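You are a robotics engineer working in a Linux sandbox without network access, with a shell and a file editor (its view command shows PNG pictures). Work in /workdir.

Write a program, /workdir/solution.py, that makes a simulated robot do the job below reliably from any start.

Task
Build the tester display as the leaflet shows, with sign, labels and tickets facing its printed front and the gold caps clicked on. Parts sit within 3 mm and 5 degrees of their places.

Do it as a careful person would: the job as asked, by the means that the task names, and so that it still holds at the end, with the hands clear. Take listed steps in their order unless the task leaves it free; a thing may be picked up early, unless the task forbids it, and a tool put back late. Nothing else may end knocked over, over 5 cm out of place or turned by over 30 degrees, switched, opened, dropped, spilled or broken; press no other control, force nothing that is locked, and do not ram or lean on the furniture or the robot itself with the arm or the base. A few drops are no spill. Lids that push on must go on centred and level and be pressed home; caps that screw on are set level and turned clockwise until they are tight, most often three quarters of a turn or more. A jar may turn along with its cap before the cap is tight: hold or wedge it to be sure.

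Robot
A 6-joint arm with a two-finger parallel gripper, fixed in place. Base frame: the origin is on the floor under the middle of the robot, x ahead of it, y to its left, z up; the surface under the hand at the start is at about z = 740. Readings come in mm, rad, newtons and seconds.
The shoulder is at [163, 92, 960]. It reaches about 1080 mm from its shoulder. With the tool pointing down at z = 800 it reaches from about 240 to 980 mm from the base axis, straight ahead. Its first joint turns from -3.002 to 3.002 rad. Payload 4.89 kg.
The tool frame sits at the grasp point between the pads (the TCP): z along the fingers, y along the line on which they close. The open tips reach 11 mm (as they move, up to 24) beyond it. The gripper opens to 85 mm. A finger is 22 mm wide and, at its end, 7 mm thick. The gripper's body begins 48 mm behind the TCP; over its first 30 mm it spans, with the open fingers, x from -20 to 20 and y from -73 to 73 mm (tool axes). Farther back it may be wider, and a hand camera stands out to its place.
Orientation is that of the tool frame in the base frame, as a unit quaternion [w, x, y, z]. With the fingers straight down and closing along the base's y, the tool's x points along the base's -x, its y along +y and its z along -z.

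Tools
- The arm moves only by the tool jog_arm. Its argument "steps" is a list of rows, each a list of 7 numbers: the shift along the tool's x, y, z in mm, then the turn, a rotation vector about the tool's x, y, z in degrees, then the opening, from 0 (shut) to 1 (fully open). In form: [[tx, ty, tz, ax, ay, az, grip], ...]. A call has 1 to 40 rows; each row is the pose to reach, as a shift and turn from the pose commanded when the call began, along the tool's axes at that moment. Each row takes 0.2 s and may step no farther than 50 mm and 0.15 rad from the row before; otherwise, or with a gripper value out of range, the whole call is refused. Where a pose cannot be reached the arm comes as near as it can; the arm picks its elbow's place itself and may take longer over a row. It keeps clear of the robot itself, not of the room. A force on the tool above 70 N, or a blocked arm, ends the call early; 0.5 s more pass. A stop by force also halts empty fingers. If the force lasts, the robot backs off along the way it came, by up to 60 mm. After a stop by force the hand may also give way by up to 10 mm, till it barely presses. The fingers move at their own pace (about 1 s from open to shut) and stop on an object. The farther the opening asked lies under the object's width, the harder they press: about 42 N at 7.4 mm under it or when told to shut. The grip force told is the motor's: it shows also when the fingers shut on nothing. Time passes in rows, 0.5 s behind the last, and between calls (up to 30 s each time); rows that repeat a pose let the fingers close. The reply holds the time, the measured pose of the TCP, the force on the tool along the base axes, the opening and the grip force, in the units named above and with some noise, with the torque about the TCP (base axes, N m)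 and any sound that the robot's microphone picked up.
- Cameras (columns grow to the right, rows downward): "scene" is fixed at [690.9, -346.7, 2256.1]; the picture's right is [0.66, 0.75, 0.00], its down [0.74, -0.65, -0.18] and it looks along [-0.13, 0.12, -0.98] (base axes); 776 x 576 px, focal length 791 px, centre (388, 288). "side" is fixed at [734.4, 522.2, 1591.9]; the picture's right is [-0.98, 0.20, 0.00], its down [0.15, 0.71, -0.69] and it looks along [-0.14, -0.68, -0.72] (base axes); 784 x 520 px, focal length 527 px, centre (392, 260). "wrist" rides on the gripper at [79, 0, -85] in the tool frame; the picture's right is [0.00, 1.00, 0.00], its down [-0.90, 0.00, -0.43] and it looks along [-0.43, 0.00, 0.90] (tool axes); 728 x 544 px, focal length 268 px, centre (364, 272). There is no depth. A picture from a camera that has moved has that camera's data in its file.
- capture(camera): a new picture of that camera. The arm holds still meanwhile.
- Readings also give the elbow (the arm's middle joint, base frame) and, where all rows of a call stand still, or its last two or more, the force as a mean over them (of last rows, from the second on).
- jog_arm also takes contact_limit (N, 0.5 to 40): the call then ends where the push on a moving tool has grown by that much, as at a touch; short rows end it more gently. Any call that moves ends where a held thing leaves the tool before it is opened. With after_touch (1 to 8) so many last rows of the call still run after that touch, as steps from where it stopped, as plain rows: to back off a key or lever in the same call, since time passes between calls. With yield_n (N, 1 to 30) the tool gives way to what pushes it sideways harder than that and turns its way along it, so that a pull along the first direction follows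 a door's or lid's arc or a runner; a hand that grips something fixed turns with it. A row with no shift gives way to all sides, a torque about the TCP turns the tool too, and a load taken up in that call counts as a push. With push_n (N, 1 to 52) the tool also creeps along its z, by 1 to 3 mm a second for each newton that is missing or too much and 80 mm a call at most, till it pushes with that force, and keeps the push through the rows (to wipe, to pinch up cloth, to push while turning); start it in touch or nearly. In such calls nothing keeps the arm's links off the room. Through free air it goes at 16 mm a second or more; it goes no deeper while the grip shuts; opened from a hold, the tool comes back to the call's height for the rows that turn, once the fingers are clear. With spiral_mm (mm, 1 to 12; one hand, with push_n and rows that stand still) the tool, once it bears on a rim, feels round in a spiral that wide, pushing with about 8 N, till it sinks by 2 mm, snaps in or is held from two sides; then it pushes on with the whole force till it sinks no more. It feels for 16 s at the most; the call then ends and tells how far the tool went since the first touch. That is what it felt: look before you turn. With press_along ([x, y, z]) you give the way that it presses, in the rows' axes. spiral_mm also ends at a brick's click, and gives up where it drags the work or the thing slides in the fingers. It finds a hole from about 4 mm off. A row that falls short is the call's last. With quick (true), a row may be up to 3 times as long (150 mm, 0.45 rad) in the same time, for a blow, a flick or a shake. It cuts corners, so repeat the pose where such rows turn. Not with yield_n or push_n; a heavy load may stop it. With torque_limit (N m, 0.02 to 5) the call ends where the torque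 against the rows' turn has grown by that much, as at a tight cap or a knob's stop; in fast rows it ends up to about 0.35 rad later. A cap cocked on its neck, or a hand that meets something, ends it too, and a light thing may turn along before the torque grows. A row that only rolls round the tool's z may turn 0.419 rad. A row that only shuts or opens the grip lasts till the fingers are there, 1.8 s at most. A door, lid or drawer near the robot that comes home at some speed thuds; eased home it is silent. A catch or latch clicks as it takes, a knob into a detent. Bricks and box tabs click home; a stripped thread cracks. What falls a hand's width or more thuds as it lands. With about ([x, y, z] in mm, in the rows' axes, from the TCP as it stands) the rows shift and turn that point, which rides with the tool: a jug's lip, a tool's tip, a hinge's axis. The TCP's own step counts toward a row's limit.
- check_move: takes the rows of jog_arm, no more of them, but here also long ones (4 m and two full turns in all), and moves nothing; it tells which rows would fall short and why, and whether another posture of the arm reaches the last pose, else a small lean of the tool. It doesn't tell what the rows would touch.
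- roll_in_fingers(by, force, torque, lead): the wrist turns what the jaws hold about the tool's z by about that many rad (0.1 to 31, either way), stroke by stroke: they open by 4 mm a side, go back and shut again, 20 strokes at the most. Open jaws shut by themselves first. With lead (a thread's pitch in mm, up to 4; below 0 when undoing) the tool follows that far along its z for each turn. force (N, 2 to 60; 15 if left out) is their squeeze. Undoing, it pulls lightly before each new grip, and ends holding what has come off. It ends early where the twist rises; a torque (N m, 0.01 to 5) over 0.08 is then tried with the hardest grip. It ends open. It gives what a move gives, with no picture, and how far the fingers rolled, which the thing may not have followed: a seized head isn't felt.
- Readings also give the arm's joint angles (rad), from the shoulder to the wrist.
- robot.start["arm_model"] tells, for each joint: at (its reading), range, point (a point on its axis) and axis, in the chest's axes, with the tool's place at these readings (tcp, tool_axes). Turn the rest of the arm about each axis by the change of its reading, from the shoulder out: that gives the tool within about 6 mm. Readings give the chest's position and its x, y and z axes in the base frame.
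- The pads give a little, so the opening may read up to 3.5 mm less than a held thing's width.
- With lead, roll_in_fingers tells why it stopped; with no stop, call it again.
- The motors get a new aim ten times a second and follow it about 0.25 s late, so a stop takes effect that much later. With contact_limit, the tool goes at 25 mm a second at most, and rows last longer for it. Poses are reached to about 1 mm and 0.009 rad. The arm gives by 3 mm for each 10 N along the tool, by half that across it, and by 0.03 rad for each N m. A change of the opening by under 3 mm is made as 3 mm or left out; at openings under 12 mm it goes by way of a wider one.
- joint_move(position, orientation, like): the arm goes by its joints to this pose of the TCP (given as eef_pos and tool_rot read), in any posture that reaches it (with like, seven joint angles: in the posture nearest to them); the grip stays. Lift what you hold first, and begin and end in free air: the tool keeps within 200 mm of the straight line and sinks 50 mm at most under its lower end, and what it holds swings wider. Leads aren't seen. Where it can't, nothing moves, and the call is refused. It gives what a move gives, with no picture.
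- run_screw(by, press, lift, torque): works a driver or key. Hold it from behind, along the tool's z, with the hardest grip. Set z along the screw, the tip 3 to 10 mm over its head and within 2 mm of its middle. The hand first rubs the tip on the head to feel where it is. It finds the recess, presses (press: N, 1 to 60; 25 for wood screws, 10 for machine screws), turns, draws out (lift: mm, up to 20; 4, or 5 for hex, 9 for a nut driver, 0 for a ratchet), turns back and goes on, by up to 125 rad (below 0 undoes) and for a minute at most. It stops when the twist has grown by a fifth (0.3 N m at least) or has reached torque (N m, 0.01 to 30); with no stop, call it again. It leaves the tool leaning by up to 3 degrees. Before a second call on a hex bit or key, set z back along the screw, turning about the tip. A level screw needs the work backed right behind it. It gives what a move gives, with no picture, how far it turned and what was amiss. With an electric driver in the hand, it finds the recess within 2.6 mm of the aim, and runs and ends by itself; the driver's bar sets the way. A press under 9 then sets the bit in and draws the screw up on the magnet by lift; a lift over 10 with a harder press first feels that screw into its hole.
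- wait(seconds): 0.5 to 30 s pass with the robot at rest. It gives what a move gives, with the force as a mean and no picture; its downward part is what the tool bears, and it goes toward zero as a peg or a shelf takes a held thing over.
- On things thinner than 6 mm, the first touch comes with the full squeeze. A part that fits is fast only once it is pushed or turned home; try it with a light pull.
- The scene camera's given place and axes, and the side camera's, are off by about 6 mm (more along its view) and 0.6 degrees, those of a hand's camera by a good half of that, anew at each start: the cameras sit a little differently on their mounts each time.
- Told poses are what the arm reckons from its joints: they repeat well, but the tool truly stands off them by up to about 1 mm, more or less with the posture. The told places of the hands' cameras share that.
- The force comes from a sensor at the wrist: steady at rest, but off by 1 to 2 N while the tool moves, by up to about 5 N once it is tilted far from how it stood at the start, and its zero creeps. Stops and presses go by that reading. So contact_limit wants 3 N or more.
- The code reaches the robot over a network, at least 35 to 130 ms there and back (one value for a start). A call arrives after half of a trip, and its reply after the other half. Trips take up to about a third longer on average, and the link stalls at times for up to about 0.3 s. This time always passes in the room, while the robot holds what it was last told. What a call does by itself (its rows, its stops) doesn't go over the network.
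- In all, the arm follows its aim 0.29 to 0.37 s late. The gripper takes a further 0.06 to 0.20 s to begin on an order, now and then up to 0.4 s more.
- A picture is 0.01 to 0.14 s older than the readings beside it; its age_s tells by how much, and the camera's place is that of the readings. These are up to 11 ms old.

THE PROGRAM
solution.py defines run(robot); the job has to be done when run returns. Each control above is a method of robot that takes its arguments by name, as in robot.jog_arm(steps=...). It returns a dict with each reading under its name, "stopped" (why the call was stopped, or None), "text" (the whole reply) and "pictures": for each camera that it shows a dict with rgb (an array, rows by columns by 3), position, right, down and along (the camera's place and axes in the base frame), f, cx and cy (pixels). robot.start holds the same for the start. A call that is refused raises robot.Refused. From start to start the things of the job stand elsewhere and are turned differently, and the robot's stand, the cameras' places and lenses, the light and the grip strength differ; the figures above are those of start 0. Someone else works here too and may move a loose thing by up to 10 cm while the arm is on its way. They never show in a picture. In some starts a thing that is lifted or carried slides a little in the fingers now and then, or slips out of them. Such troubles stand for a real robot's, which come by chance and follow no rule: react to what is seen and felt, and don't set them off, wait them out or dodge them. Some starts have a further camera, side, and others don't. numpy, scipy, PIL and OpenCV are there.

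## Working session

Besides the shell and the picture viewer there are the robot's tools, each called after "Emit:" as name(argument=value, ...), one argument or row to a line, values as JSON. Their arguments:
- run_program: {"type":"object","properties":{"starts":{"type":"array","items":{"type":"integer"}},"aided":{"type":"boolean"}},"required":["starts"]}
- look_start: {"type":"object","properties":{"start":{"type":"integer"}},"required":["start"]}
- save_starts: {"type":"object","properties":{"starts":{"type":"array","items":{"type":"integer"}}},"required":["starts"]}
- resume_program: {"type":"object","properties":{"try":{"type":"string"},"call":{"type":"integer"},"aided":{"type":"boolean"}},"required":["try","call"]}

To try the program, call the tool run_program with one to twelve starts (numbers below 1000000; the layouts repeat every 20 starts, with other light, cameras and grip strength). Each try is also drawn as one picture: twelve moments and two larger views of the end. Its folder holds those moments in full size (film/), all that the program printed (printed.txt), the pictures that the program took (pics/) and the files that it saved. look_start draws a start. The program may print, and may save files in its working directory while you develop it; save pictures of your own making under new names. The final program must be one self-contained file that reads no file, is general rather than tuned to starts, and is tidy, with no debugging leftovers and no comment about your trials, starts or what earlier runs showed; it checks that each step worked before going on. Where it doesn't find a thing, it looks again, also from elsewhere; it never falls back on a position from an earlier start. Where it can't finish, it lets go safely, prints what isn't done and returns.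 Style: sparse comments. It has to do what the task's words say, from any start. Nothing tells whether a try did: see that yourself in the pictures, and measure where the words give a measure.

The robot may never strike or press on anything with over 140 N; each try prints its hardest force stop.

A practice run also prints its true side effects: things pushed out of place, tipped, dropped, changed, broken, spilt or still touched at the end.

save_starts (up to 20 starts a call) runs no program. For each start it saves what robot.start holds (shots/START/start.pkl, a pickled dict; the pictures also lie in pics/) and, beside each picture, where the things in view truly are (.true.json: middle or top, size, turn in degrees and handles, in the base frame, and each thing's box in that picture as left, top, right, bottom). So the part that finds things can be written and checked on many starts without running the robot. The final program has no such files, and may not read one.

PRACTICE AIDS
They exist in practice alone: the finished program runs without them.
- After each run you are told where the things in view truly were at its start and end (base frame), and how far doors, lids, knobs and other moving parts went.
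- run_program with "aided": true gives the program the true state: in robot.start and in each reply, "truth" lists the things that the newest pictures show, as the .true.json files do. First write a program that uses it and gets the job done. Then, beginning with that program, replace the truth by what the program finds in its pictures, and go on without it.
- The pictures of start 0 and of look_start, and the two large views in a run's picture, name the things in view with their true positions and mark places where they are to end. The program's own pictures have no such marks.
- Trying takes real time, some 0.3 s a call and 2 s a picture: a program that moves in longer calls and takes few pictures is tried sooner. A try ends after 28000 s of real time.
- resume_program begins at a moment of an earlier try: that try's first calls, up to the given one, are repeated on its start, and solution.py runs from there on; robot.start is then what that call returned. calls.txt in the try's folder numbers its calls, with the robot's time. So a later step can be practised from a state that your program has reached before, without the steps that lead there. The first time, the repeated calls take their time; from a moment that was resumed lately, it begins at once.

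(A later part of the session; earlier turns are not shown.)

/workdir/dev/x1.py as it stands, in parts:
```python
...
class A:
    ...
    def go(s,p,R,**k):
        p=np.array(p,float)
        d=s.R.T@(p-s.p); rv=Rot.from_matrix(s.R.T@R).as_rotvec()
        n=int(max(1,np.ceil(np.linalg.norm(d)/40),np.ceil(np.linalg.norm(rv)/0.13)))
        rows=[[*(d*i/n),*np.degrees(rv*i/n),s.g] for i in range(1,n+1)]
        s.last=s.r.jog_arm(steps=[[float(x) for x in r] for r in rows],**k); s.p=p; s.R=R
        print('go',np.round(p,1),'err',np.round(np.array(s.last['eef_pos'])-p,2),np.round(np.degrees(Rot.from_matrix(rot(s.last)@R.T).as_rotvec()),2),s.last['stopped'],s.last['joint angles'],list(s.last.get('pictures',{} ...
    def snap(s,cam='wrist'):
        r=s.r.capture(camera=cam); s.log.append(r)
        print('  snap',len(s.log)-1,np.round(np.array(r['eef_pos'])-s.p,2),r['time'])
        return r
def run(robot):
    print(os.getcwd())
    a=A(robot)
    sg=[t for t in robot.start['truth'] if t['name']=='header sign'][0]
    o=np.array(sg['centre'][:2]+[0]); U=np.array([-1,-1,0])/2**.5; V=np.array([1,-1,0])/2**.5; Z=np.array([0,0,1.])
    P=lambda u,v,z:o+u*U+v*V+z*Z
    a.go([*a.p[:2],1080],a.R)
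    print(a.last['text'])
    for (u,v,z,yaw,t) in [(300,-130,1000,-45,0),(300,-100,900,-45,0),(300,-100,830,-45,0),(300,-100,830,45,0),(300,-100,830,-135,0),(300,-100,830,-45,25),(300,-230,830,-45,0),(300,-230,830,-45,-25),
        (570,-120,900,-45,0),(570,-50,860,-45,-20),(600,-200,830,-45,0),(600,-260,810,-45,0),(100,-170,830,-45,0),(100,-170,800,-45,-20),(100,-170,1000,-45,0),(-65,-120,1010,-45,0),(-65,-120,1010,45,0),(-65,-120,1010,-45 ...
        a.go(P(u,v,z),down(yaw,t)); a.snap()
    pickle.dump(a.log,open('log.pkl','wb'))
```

Emit:
run_program(
  starts=[0],
  aided=true,
)

```text
start 0: the program crashed; ended at 3 s after 3 calls; force stops 0; side effects: none; picture: runs/003_start0/film.png
truly, at the start (base frame, mm): shelf support middle [786.0, 143.0, 796.0], turned -135.0 degrees; grooved post middle [853.0, 76.0, 862.0], turned -135.0 degrees; shelf support middle [744.0, 100.0, 796.0], turned -135.0 degrees; grooved post middle [811.0, 33.0, 862.0], turned -135.0 degrees; display shelf middle [491.0, -184.0, 758.0], turned -134.0 degrees; header sign middle [873.0, -78.0, 797.0], turned -135.0 degrees; pink tester middle [419.0, -522.0, 793.0], turned -127.0 degrees; teal tester middle [511.0, -430.0, 793.0], turned -147.0 degrees; orange tester middle [373.0, -568.0, 793.0], turned -120.0 degrees; purple tester middle [465.0, -476.0, 793.0], turned -141.0 degrees; green cream pot middle [299.0, -414.0, 767.0], turned 32.0 degrees; green name ticket middle [267.0, -327.0, 767.0], turned -135.0 degrees; blue cream pot middle [444.0, -594.0, 762.0], turned 81.0 degrees; blue name ticket middle [214.0, -380.0, 767.0], turned -135.0 degrees; brown cream pot middle [359.0, -474.0, 767.0], turned 76.0 degrees; brown name ticket middle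 [320.0, -274.0, 767.0], turned -135.0 degrees
truly, at the end (base frame, mm): shelf support middle [786.0, 143.0, 796.0], turned -135.0 degrees; grooved post middle [853.0, 76.0, 862.0], turned -135.0 degrees; shelf support middle [744.0, 100.0, 796.0], turned -135.0 degrees; grooved post middle [811.0, 33.0, 862.0], turned -135.0 degrees; display shelf middle [491.0, -184.0, 758.0], turned -134.0 degrees; header sign middle [873.0, -78.0, 797.0], turned -135.0 degrees; pink tester middle [419.0, -522.0, 793.0], turned -127.0 degrees; teal tester middle [511.0, -430.0, 793.0], turned -147.0 degrees; orange tester middle [373.0, -568.0, 793.0], turned -120.0 degrees; purple tester middle [465.0, -476.0, 793.0], turned -141.0 degrees; green cream pot middle [299.0, -414.0, 767.0], turned 32.0 degrees; green name ticket middle [267.0, -327.0, 767.0], turned -135.0 degrees; blue cream pot middle [444.0, -594.0, 762.0], turned 81.0 degrees; blue name ticket middle [214.0, -380.0, 767.0], turned -135.0 degrees; brown cream pot middle [359.0, -474.0, 767.0], turned 76.0 degrees; brown name ticket middle [320.0, -274.0, 767.0], turned -135.0 degrees
/workdir/runs/003_start0
go [ 505.5 -296.6 1080. ] err [0.3 0.1 0.2] [0. 0. 0.] None [-0.84, 0.073, 0.0, 1.655, 1.73, 1.571, -0.84] [] 0.9
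time: 0.9
eef_pos: [505.8, -296.5, 1080.2]
tool_rot: [0.0, 0.0, 1.0, 0.0]
force: [0.8, 0.1, -0.2]
moment: [-0.02, 0.11, 0.0]
width: 85.2
grip_force: 0.1
joint angles: [-0.84, 0.073, 0.0, 1.655, 1.73, 1.571, -0.84]
elbow: [86.2, -19.0, 1384.1]
joints allow a turn about the tool's z of: [3.84, -2.094]
chest position: [-0.1, -0.1, 960.1]
chest axes: [[1.0, 0.0, 0.0], [0.0, 1.0, 0.0], [0.0, 0.0, 1.0]]
go [ 568.9 -198.2 1000. ] err [ 0.36  0.11 -0.1 ] [-0.17  0.19  0.08] None [-0.616, 0.15, 0.0, 1.782, 1.93, 1.574, 0.168] [] 3.0
Traceback (most recent call last):
  File "solution.py", line 33, in run
    a.go(P(u,v,z),down(yaw,t)); a.snap()
                                ~~~~~~^^
  File "solution.py", line 21, in snap
    print('  snap',len(s.log)-1,np.round(np.array(r['eef_pos'])-s.p,2),r['time'])
                                                  ~^^^^^^^^^^^
KeyError: 'eef_pos'
```

```bash
cd /workdir; python3 - <<'EOF'
s=open('dev/x1.py').read()
s=s.replace("""        r=s.r.capture(camera=cam); s.log.append(r)
        print('  snap',len(s.log)-1,np.round(np.array(r['eef_pos'])-s.p,2),r['time'])""","""        r=s.r.capture(camera=cam); s.log.append((s.last,r))
        if len(s.log)==1: print(r.keys(),r['text'])""")
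s=s.replace("    print(a.last['text'])\n","")
s=s.replace("print('go',","print(file=open('out.txt','a'),*('go',").replace("s.last['time'])\n    def snap","s.last['time']))\n    def snap")
open('dev/x1.py','w').write(s)
EOF
cp dev/x1.py solution.py
```

```text
(no output)
```

Emit:
run_program(
  starts=[0],
  aided=true,
)

```text
start 0: the program ran to its end; ended at 64 s after 53 calls; force stops 0; side effects: none; picture: runs/004_start0/film.png
truly, at the start (base frame, mm): shelf support middle [786.0, 143.0, 796.0], turned -135.0 degrees; grooved post middle [853.0, 76.0, 862.0], turned -135.0 degrees; shelf support middle [744.0, 100.0, 796.0], turned -135.0 degrees; grooved post middle [811.0, 33.0, 862.0], turned -135.0 degrees; display shelf middle [491.0, -184.0, 758.0], turned -134.0 degrees; header sign middle [873.0, -78.0, 797.0], turned -135.0 degrees; pink tester middle [419.0, -522.0, 793.0], turned -127.0 degrees; teal tester middle [511.0, -430.0, 793.0], turned -147.0 degrees; orange tester middle [373.0, -568.0, 793.0], turned -120.0 degrees; purple tester middle [465.0, -476.0, 793.0], turned -141.0 degrees; green cream pot middle [299.0, -414.0, 767.0], turned 32.0 degrees; green name ticket middle [267.0, -327.0, 767.0], turned -135.0 degrees; blue cream pot middle [444.0, -594.0, 762.0], turned 81.0 degrees; blue name ticket middle [214.0, -380.0, 767.0], turned -135.0 degrees; brown cream pot middle [359.0, -474.0, 767.0], turned 76.0 degrees; brown name ticket middle [320.0, -274.0, 767.0], turned -135.0 degrees
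truly, at the end (base frame, mm): shelf support middle [786.0, 143.0, 796.0], turned -135.0 degrees; grooved post middle [853.0, 76.0, 862.0], turned -135.0 degrees; shelf support middle [744.0, 100.0, 796.0], turned -135.0 degrees; grooved post middle [811.0, 33.0, 862.0], turned -135.0 degrees; display shelf middle [491.0, -184.0, 758.0], turned -134.0 degrees; header sign middle [873.0, -78.0, 797.0], turned -135.0 degrees; pink tester middle [419.0, -522.0, 793.0], turned -127.0 degrees; teal tester middle [511.0, -430.0, 793.0], turned -147.0 degrees; orange tester middle [373.0, -568.0, 793.0], turned -120.0 degrees; purple tester middle [465.0, -476.0, 793.0], turned -141.0 degrees; green cream pot middle [299.0, -414.0, 767.0], turned 32.0 degrees; green name ticket middle [267.0, -327.0, 767.0], turned -135.0 degrees; blue cream pot middle [444.0, -594.0, 762.0], turned 81.0 degrees; blue name ticket middle [214.0, -380.0, 767.0], turned -135.0 degrees; brown cream pot middle [359.0, -474.0, 767.0], turned 76.0 degrees; brown name ticket middle [320.0, -274.0, 767.0], turned -135.0 degrees
/workdir/runs/004_start0
dict_keys(['stopped', 'text', 'taken', 'truth', 'pictures']) taken
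```

```bash
cd /workdir/runs/004_start0; cat out.txt | cut -c1-170; ls . pics | head -30; cat > /workdir/dev/mont.py <<'EOF'
import sys
from PIL import Image, ImageDraw
def mont(files,out='/workdir/z.png',cols=2,scale=1,crop=None):
    ims=[Image.open(f).convert('RGB') if isinstance(f,str) else Image.fromarray(f) for f in files]
    if crop: ims=[i.crop(crop) for i in ims]
    if scale!=1: ims=[i.resize((int(i.width*scale),int(i.height*scale)),Image.LANCZOS) for i in ims]
    w=max(i.width for i in ims); h=max(i.height for i in ims)
    im=Image.new('RGB',(w*cols,h*((len(ims)+cols-1)//cols)))
    for k,i in enumerate(ims):
        im.paste(i,((k%cols)*w,(k//cols)*h))
        if isinstance(files[k],str): ImageDraw.Draw(im).text(((k%cols)*w+3,(k//cols)*h+3),files[k][-22:],fill=(255,0,255))
    im.save(out)
EOF
cd /workdir; python3 -c "
import sys,pickle; sys.path.insert(0,'dev')
from mont import *
L=pickle.load(open('runs/004_start0/log.pkl','rb'))
I=[l[1]['pictures']['wrist']['rgb'] for l in L]
mont(I[0:4],'z.png'); mont(I[4:8],'z1.png'); mont(I[8:12],'z2.png'); mont(I[12:16],'z3.png'); mont(I[16:20],'z4.png'); mont(I[20:26],'z5.png')
"
```

```text
go [ 505.5 -296.6 1080. ] err [0.2 0.2 0.2] [0. 0. 0.] None [-0.84, 0.073, 0.0, 1.656, 1.73, 1.571, -0.84] [] 0.9
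go [ 568.9 -198.2 1000. ] err [ 0.26  0.21 -0.1 ] [-0.17  0.19  0.08] None [-0.616, 0.15, 0.0, 1.782, 1.93, 1.574, 0.168] [] 3.0
go [ 590.2 -219.4  900. ] err [-0.06 -0.48  0.  ] [-0.02  0.26  0.18] None [-0.628, 0.323, 0.0, 1.847, 2.168, 1.573, 0.154] [] 4.4
go [ 590.2 -219.4  830. ] err [ 0.34 -0.18 -0.2 ] [-0.17  0.19  0.18] None [-0.627, 0.433, 0.0, 1.913, 2.344, 1.574, 0.155] [] 5.6
go [ 590.2 -219.4  830. ] err [ 0.34 -0.08 -0.1 ] [0.   0.   0.03] None [-0.628, 0.431, 0.0, 1.913, 2.346, 1.571, -1.414] [] 9.0
go [ 590.2 -219.4  830. ] err [ 0.34  0.12 -0.2 ] [ 0.02  0.26 -0.23] None [-0.627, 0.433, 0.0, 1.909, 2.339, 1.573, 1.733] [] 14.8
go [ 590.2 -219.4  830. ] err [-0.26 -0.58 -0.1 ] [0.12 0.2  0.08] None [-0.653, 0.602, 0.0, 1.56, 1.728, 1.515, 0.119] [] 18.2
go [ 498.2 -127.5  830. ] err [-0.73 -0.    0.2 ] [-0.13 -0.32 -0.03] None [-0.583, 0.208, 0.0, 2.253, 2.464, 1.571, 0.204] [] 19.8
go [ 498.2 -127.5  830. ] err [-0.43  0.1  -0.3 ] [ 0.08  0.21 -0.06] None [-0.52, 0.251, 0.0, 2.503, 3.173, 1.682, 0.243] [] 21.4
go [ 385.1 -396.2  900. ] err [-0.7 -0.3 -0.2] [ 0.17 -0.19 -0.03] None [-1.152, 0.192, 0.0, 2.023, 2.213, 1.567, -0.367] [] 23.9
go [ 434.6 -445.7  860. ] err [0.01 0.7  0.4 ] [0.14 0.24 0.09] None [-1.155, 0.337, 0.0, 2.124, 2.786, 1.45, -0.353] [] 25.3
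go [ 307.3 -360.8  830. ] err [ 0.19 -0.36  0.5 ] [-0.26 -0.02 -0.03] None [-1.279, 0.171, 0.0, 2.299, 2.473, 1.573, -0.496] [] 27.1
go [ 264.9 -318.4  810. ] err [0.01 0.42 0.2 ] [-0.11  0.04 -0.03] None [-1.36, 0.101, 0.0, 2.475, 2.578, 1.571, -0.576] [] 28.2
go [682.1 -28.5 830. ] err [ 0.02  0.   -0.3 ] [-0.17  0.19 -0.03] None [-0.262, 0.524, 0.0, 1.761, 2.281, 1.574, 0.524] [] 31.8
go [682.1 -28.5 800. ] err [ 0.12 -0.2   0.1 ] [ 0.01  0.17 -0.03] None [-0.187, 0.564, 0.0, 1.963, 2.817, 1.765, 0.569] [] 33.2
go [ 682.1  -28.5 1000. ] err [-0.48  0.1   0.3 ] [-0.26 -0.02  0.08] None [-0.262, 0.321, 0.0, 1.564, 1.888, 1.574, 0.522] [] 35.0
go [ 834.1   52.8 1010. ] err [ 0.09  0.09 -0.4 ] [-0.26 -0.02  0.08] None [-0.103, 0.702, 0.0, 0.955, 1.656, 1.576, 0.679] [] 36.8
go [ 834.1   52.8 1010. ] err [-0.11 -0.11 -0.2 ] [ 0.04 -0.11  0.03] None [-0.106, 0.698, 0.0, 0.958, 1.658, 1.569, -0.89] [] 40.2
go [ 834.1   52.8 1010. ] err [ 0.09 -0.51 -0.2 ] [-0.07  0.03  0.08] None [-0.182, 1.007, 0.0, 0.365, 1.002, 1.33, 0.557] [] 43.7
go [ 763.4  123.5 1010. ] err [ 0.3  -0.23 -0.6 ] [-0.32  0.13 -0.03] None [-0.014, 0.538, 0.0, 1.222, 1.758, 1.574, 0.771] [] 45.3
go [756.3 130.6 880. ] err [-0.13 -0.3  -0.5 ] [-0.17  0.19 -0.03] None [-0.003, 0.627, 0.0, 1.428, 2.051, 1.574, 0.782] [] 46.9
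go [756.3 130.6 880. ] err [-0.23 -0.4  -0.5 ] [-0.11 -0.04 -0.08] None [-0.005, 0.625, 0.0, 1.433, 2.059, 1.573, -0.789] [] 50.3
go [682.1  56.4 880. ] err [ 0.22 -0.55  0.  ] [ 0.09 -0.21 -0.18] None [-0.127, 0.452, 0.0, 1.717, 2.173, 1.571, -0.909] [] 51.7
go [ 682.1   56.4 1020. ] err [-0.18 -0.05  0.4 ] [-0.04 -0.11 -0.13] None [-0.126, 0.314, 0.0, 1.518, 1.834, 1.573, 0.661] [] 55.1
go [ 816.4 -106.3  900. ] err [ 0.27 -0.42 -0.4 ] [ 0.04  0.11 -0.03] None [-0.316, 0.733, 0.0, 1.185, 1.916, 1.571, 0.468] [] 57.3
go [ 816.4 -106.3  900. ] err [ 0.17 -0.32 -0.3 ] [ 0.11  0.04 -0.08] None [-0.316, 0.733, 0.0, 1.189, 1.918, 1.571, -1.101] [] 60.7
go [ 816.4 -106.3 1020. ] err [ 0.77 -0.32 -0.2 ] [ 0.26  0.02 -0.03] None [-0.318, 0.665, 0.0, 0.988, 1.651, 1.569, 0.469] [] 64.1
.:
calls.txt
film
film.png
log.pkl
out.txt
pics
printed.txt
solution.py

pics:
000_scene.json
000_scene.png
000_side.json
000_side.png
000_wrist.json
000_wrist.png
003_wrist.json
003_wrist.png
005_wrist.json
005_wrist.png
008_wrist.json
008_wrist.png
010_wrist.json
010_wrist.png
013_wrist.json
013_wrist.png
015_wrist.json
015_wrist.png
017_wrist.json
```

View /workdir/z.png

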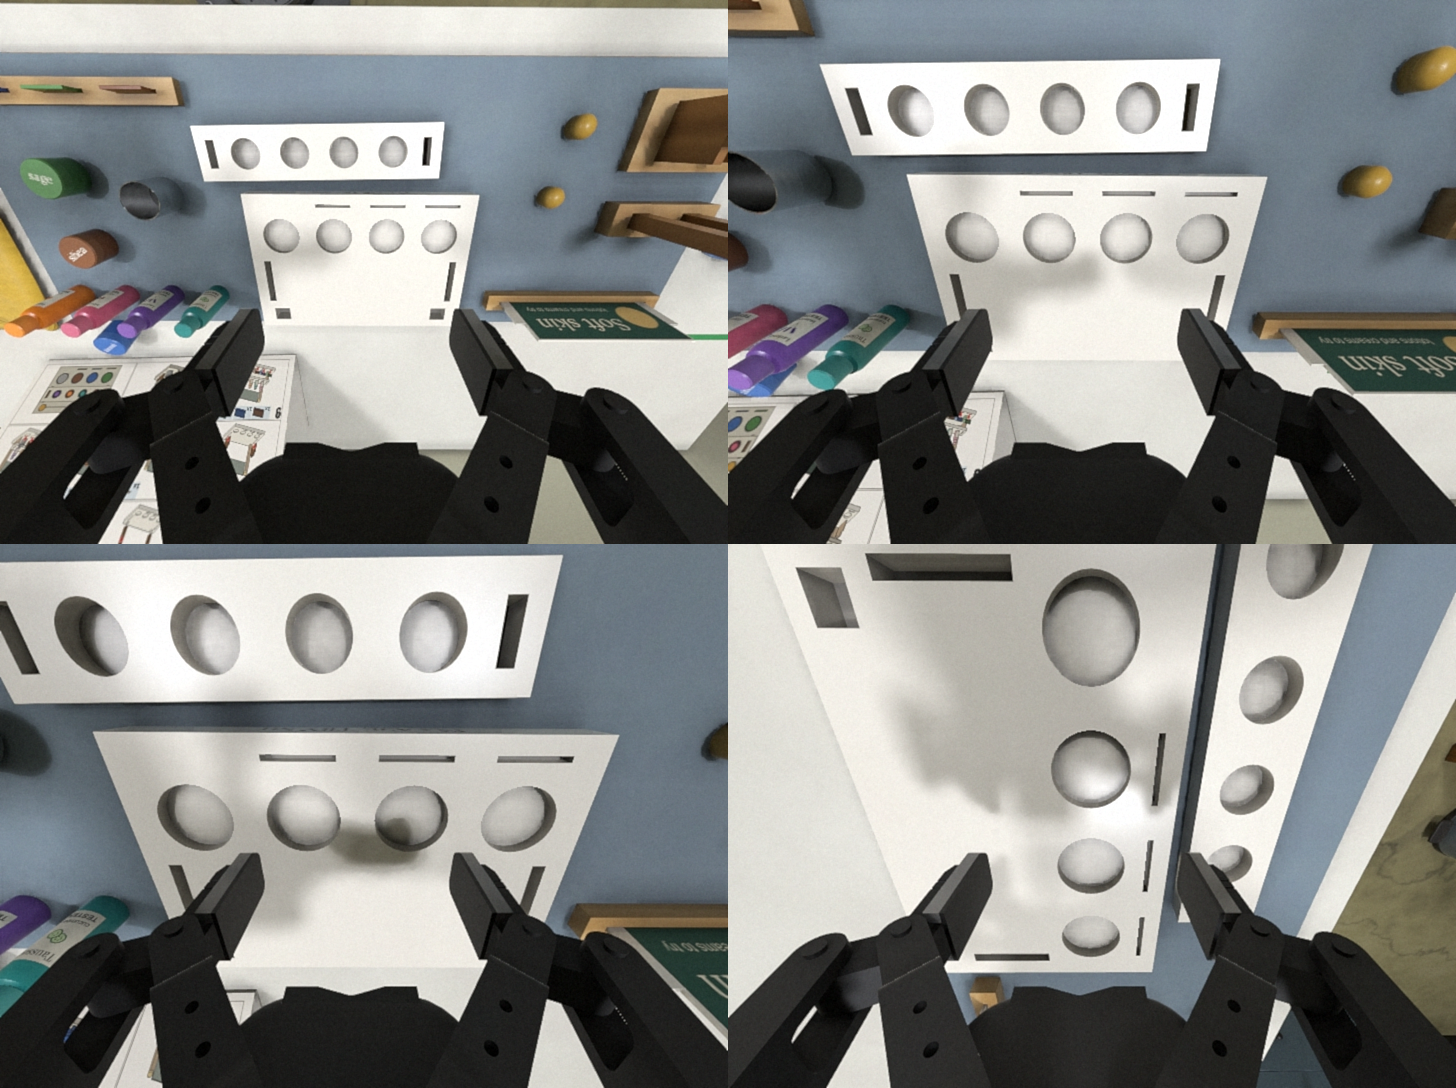

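View /workdir/z1.png

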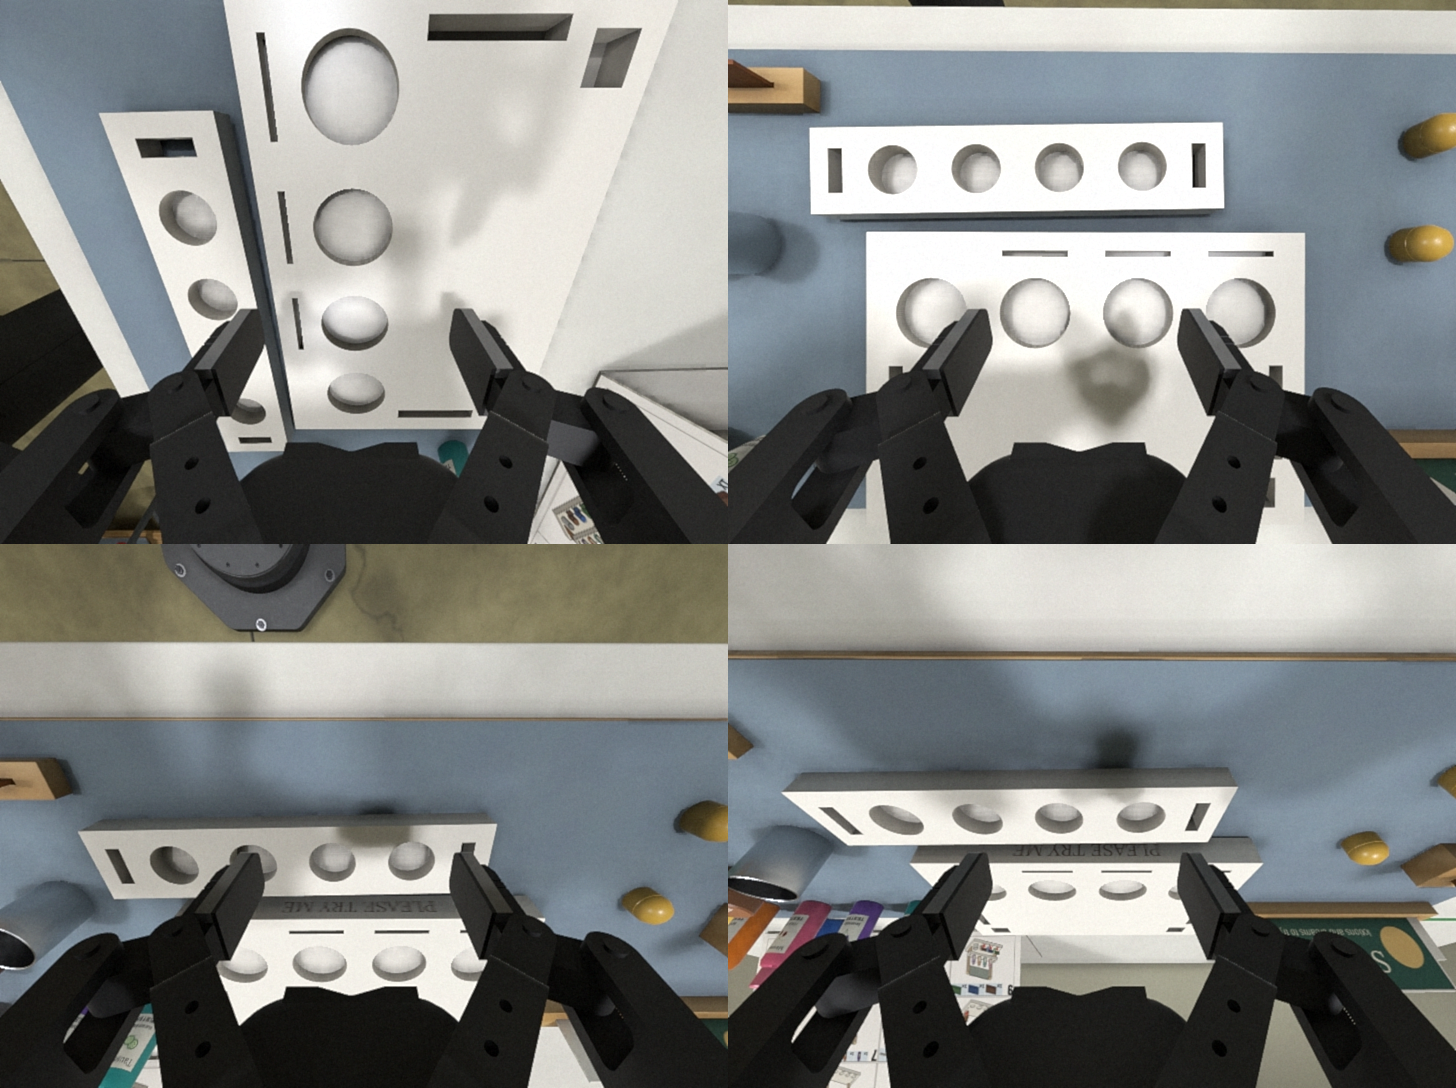

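View /workdir/z2.png

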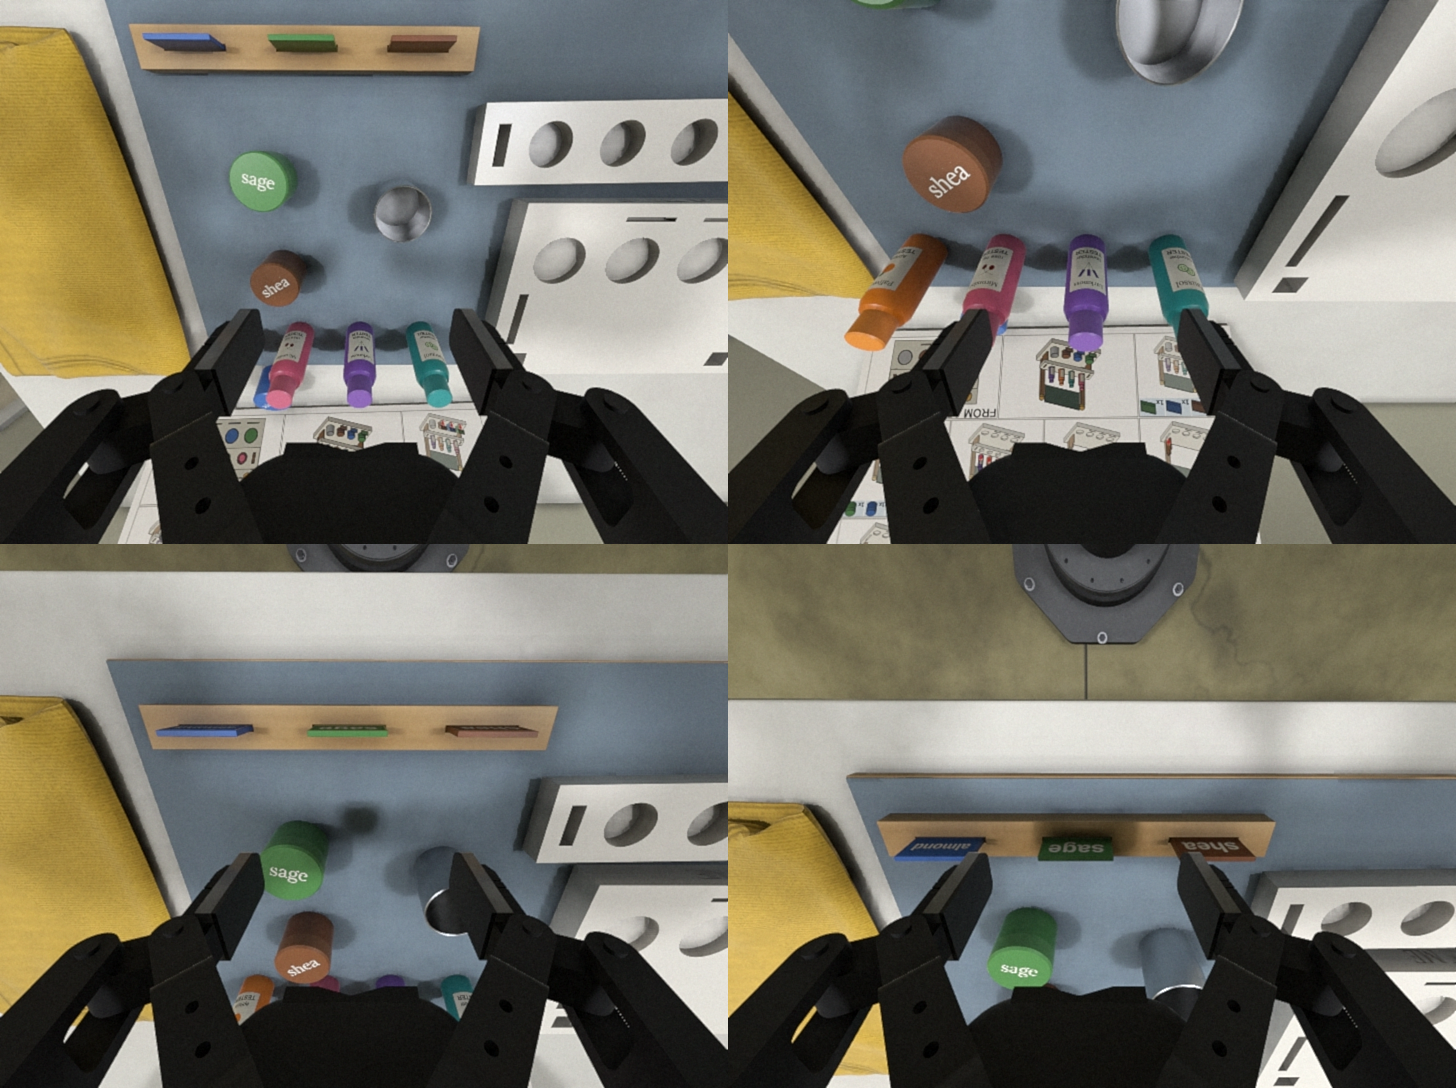

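View /workdir/z3.png

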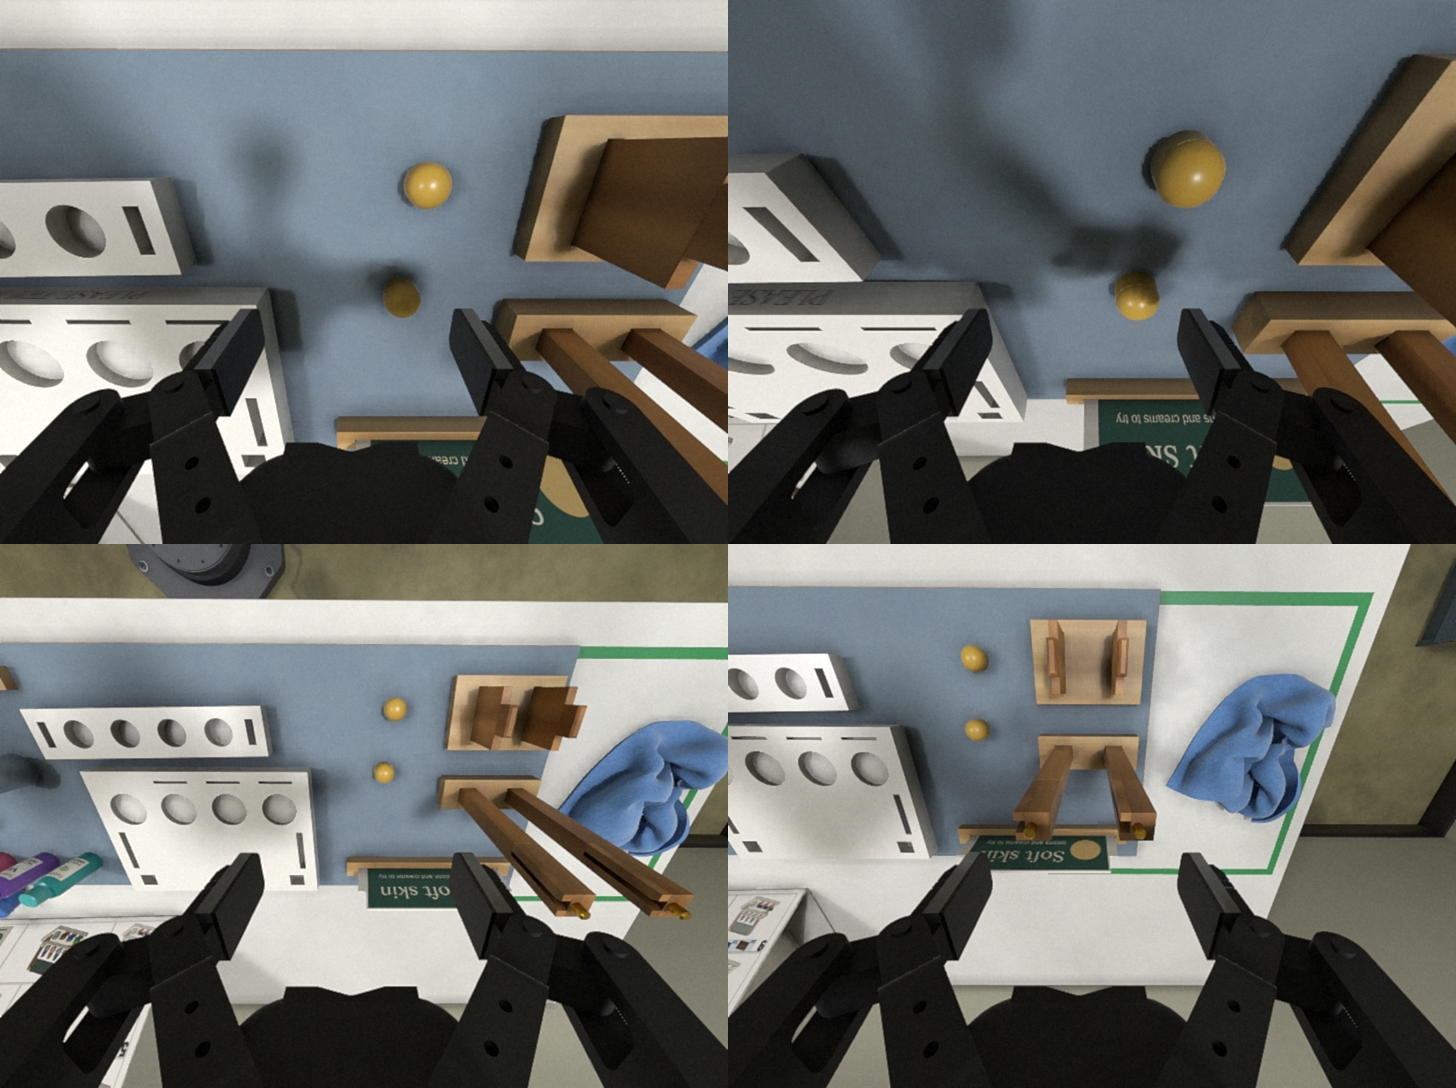

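View /workdir/z4.png

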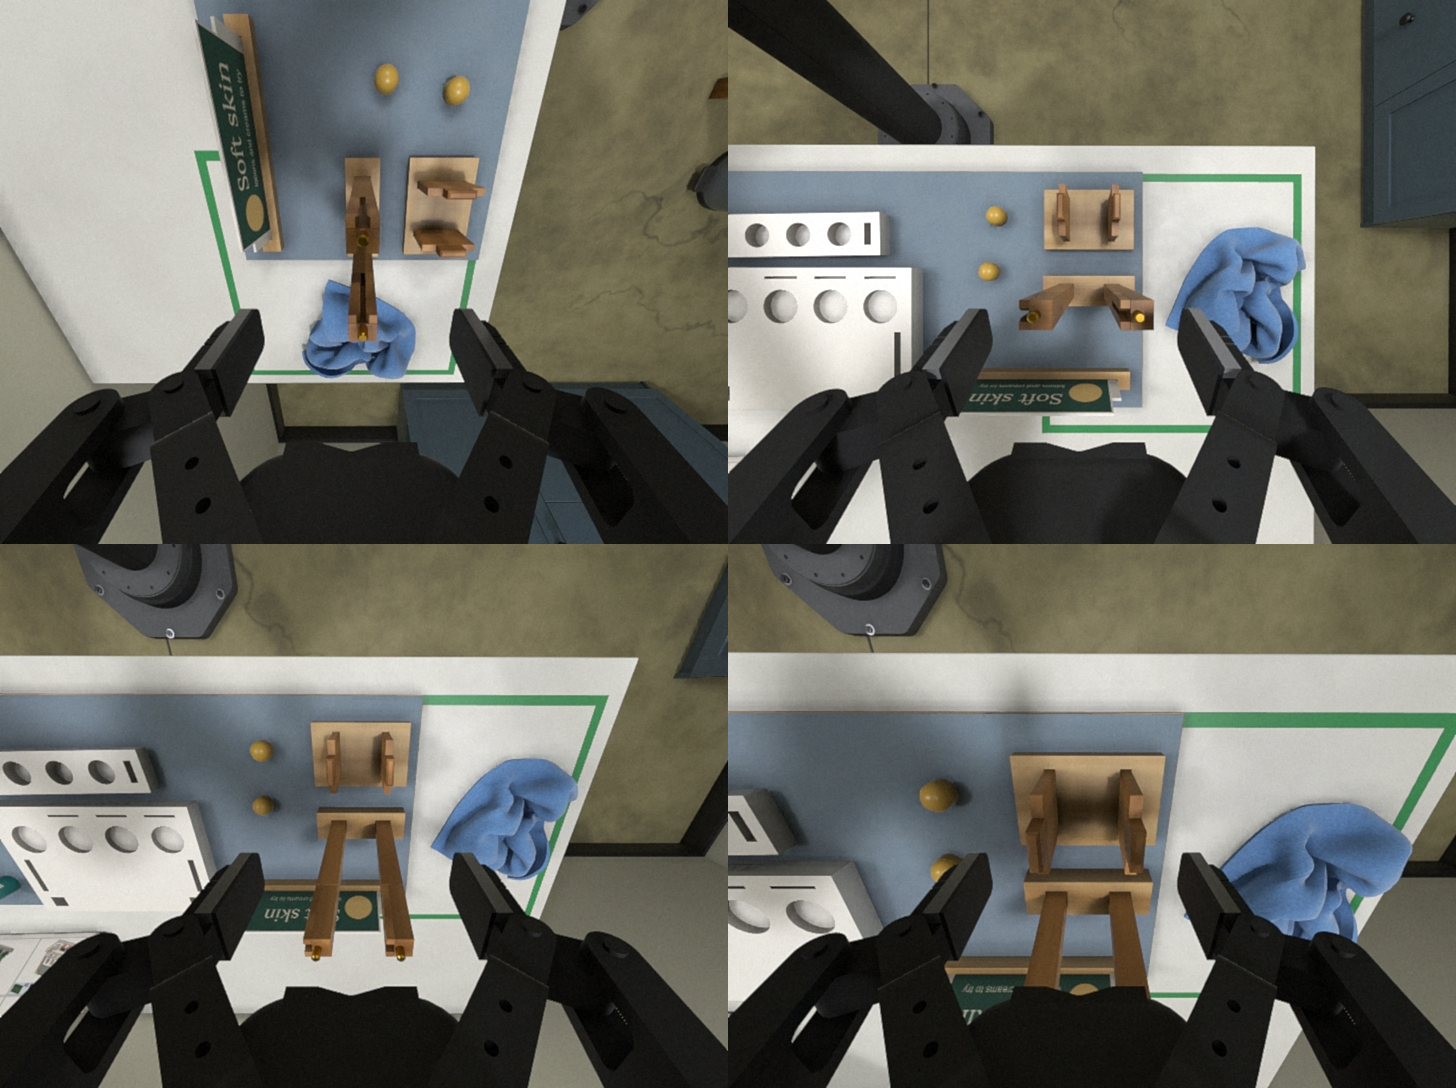

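View /workdir/z5.png

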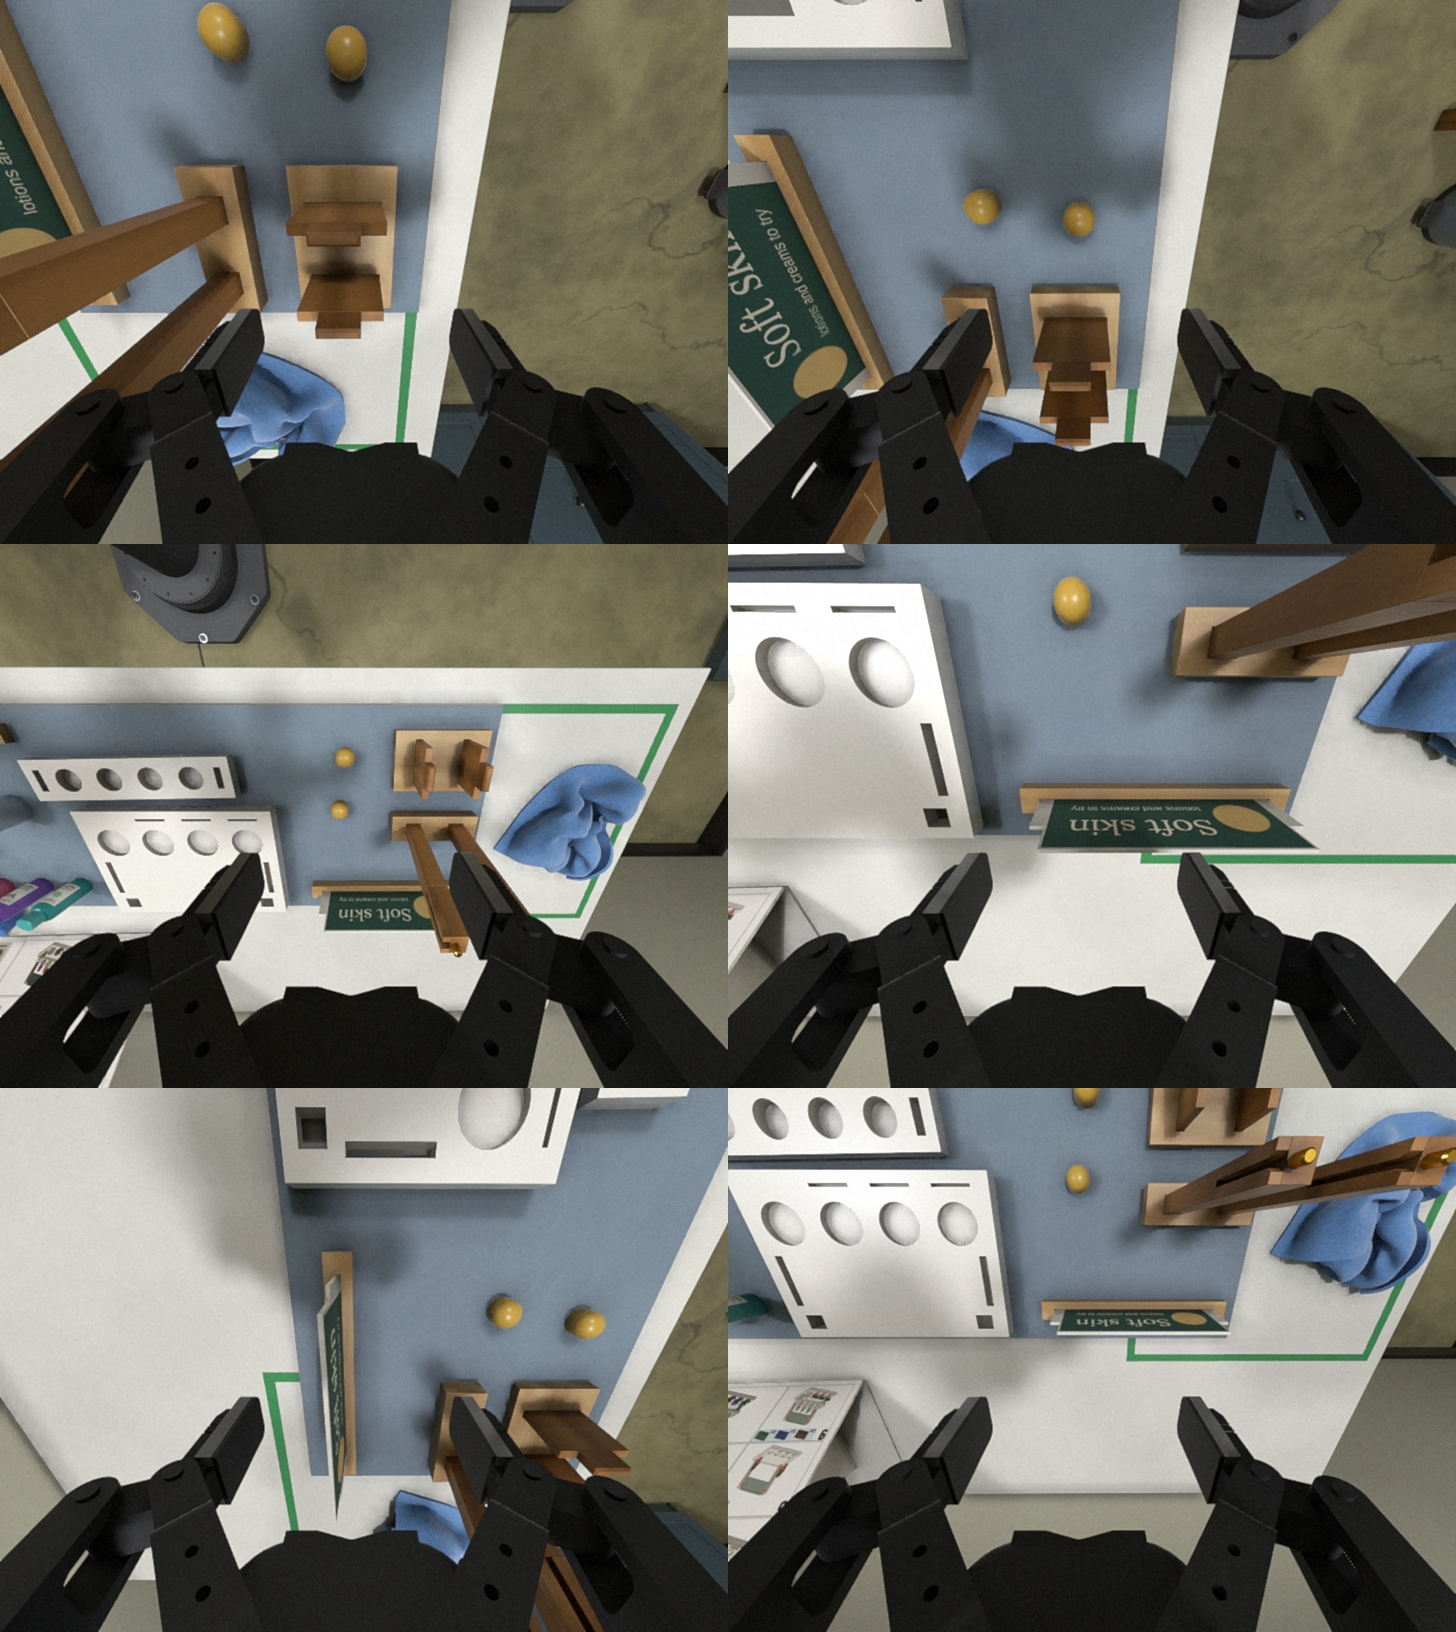

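```bash
cd /workdir; python3 -c "
import sys,pickle; sys.path.insert(0,'dev')
from mont import *
import numpy as np, cv2
L=pickle.load(open('runs/004_start0/log.pkl','rb'))
I=[l[1]['pictures']['wrist']['rgb'] for l in L]
def c(i,x,y,w=150,h=110):
    a=I[i][max(0,y-h//2):y+h//2,max(0,x-w//2):x+w//2]
    a=(255*(a/255.)**0.7).astype(np.uint8)
    return cv2.resize(a,None,fx=5,fy=5,interpolation=cv2.INTER_CUBIC)
mont([c(17,358,310),c(25,645,70),c(23,345,280),c(23,545,280),c(13,435,190),c(24,335,215)],'z.png')
"
```

```text
(no output)
```

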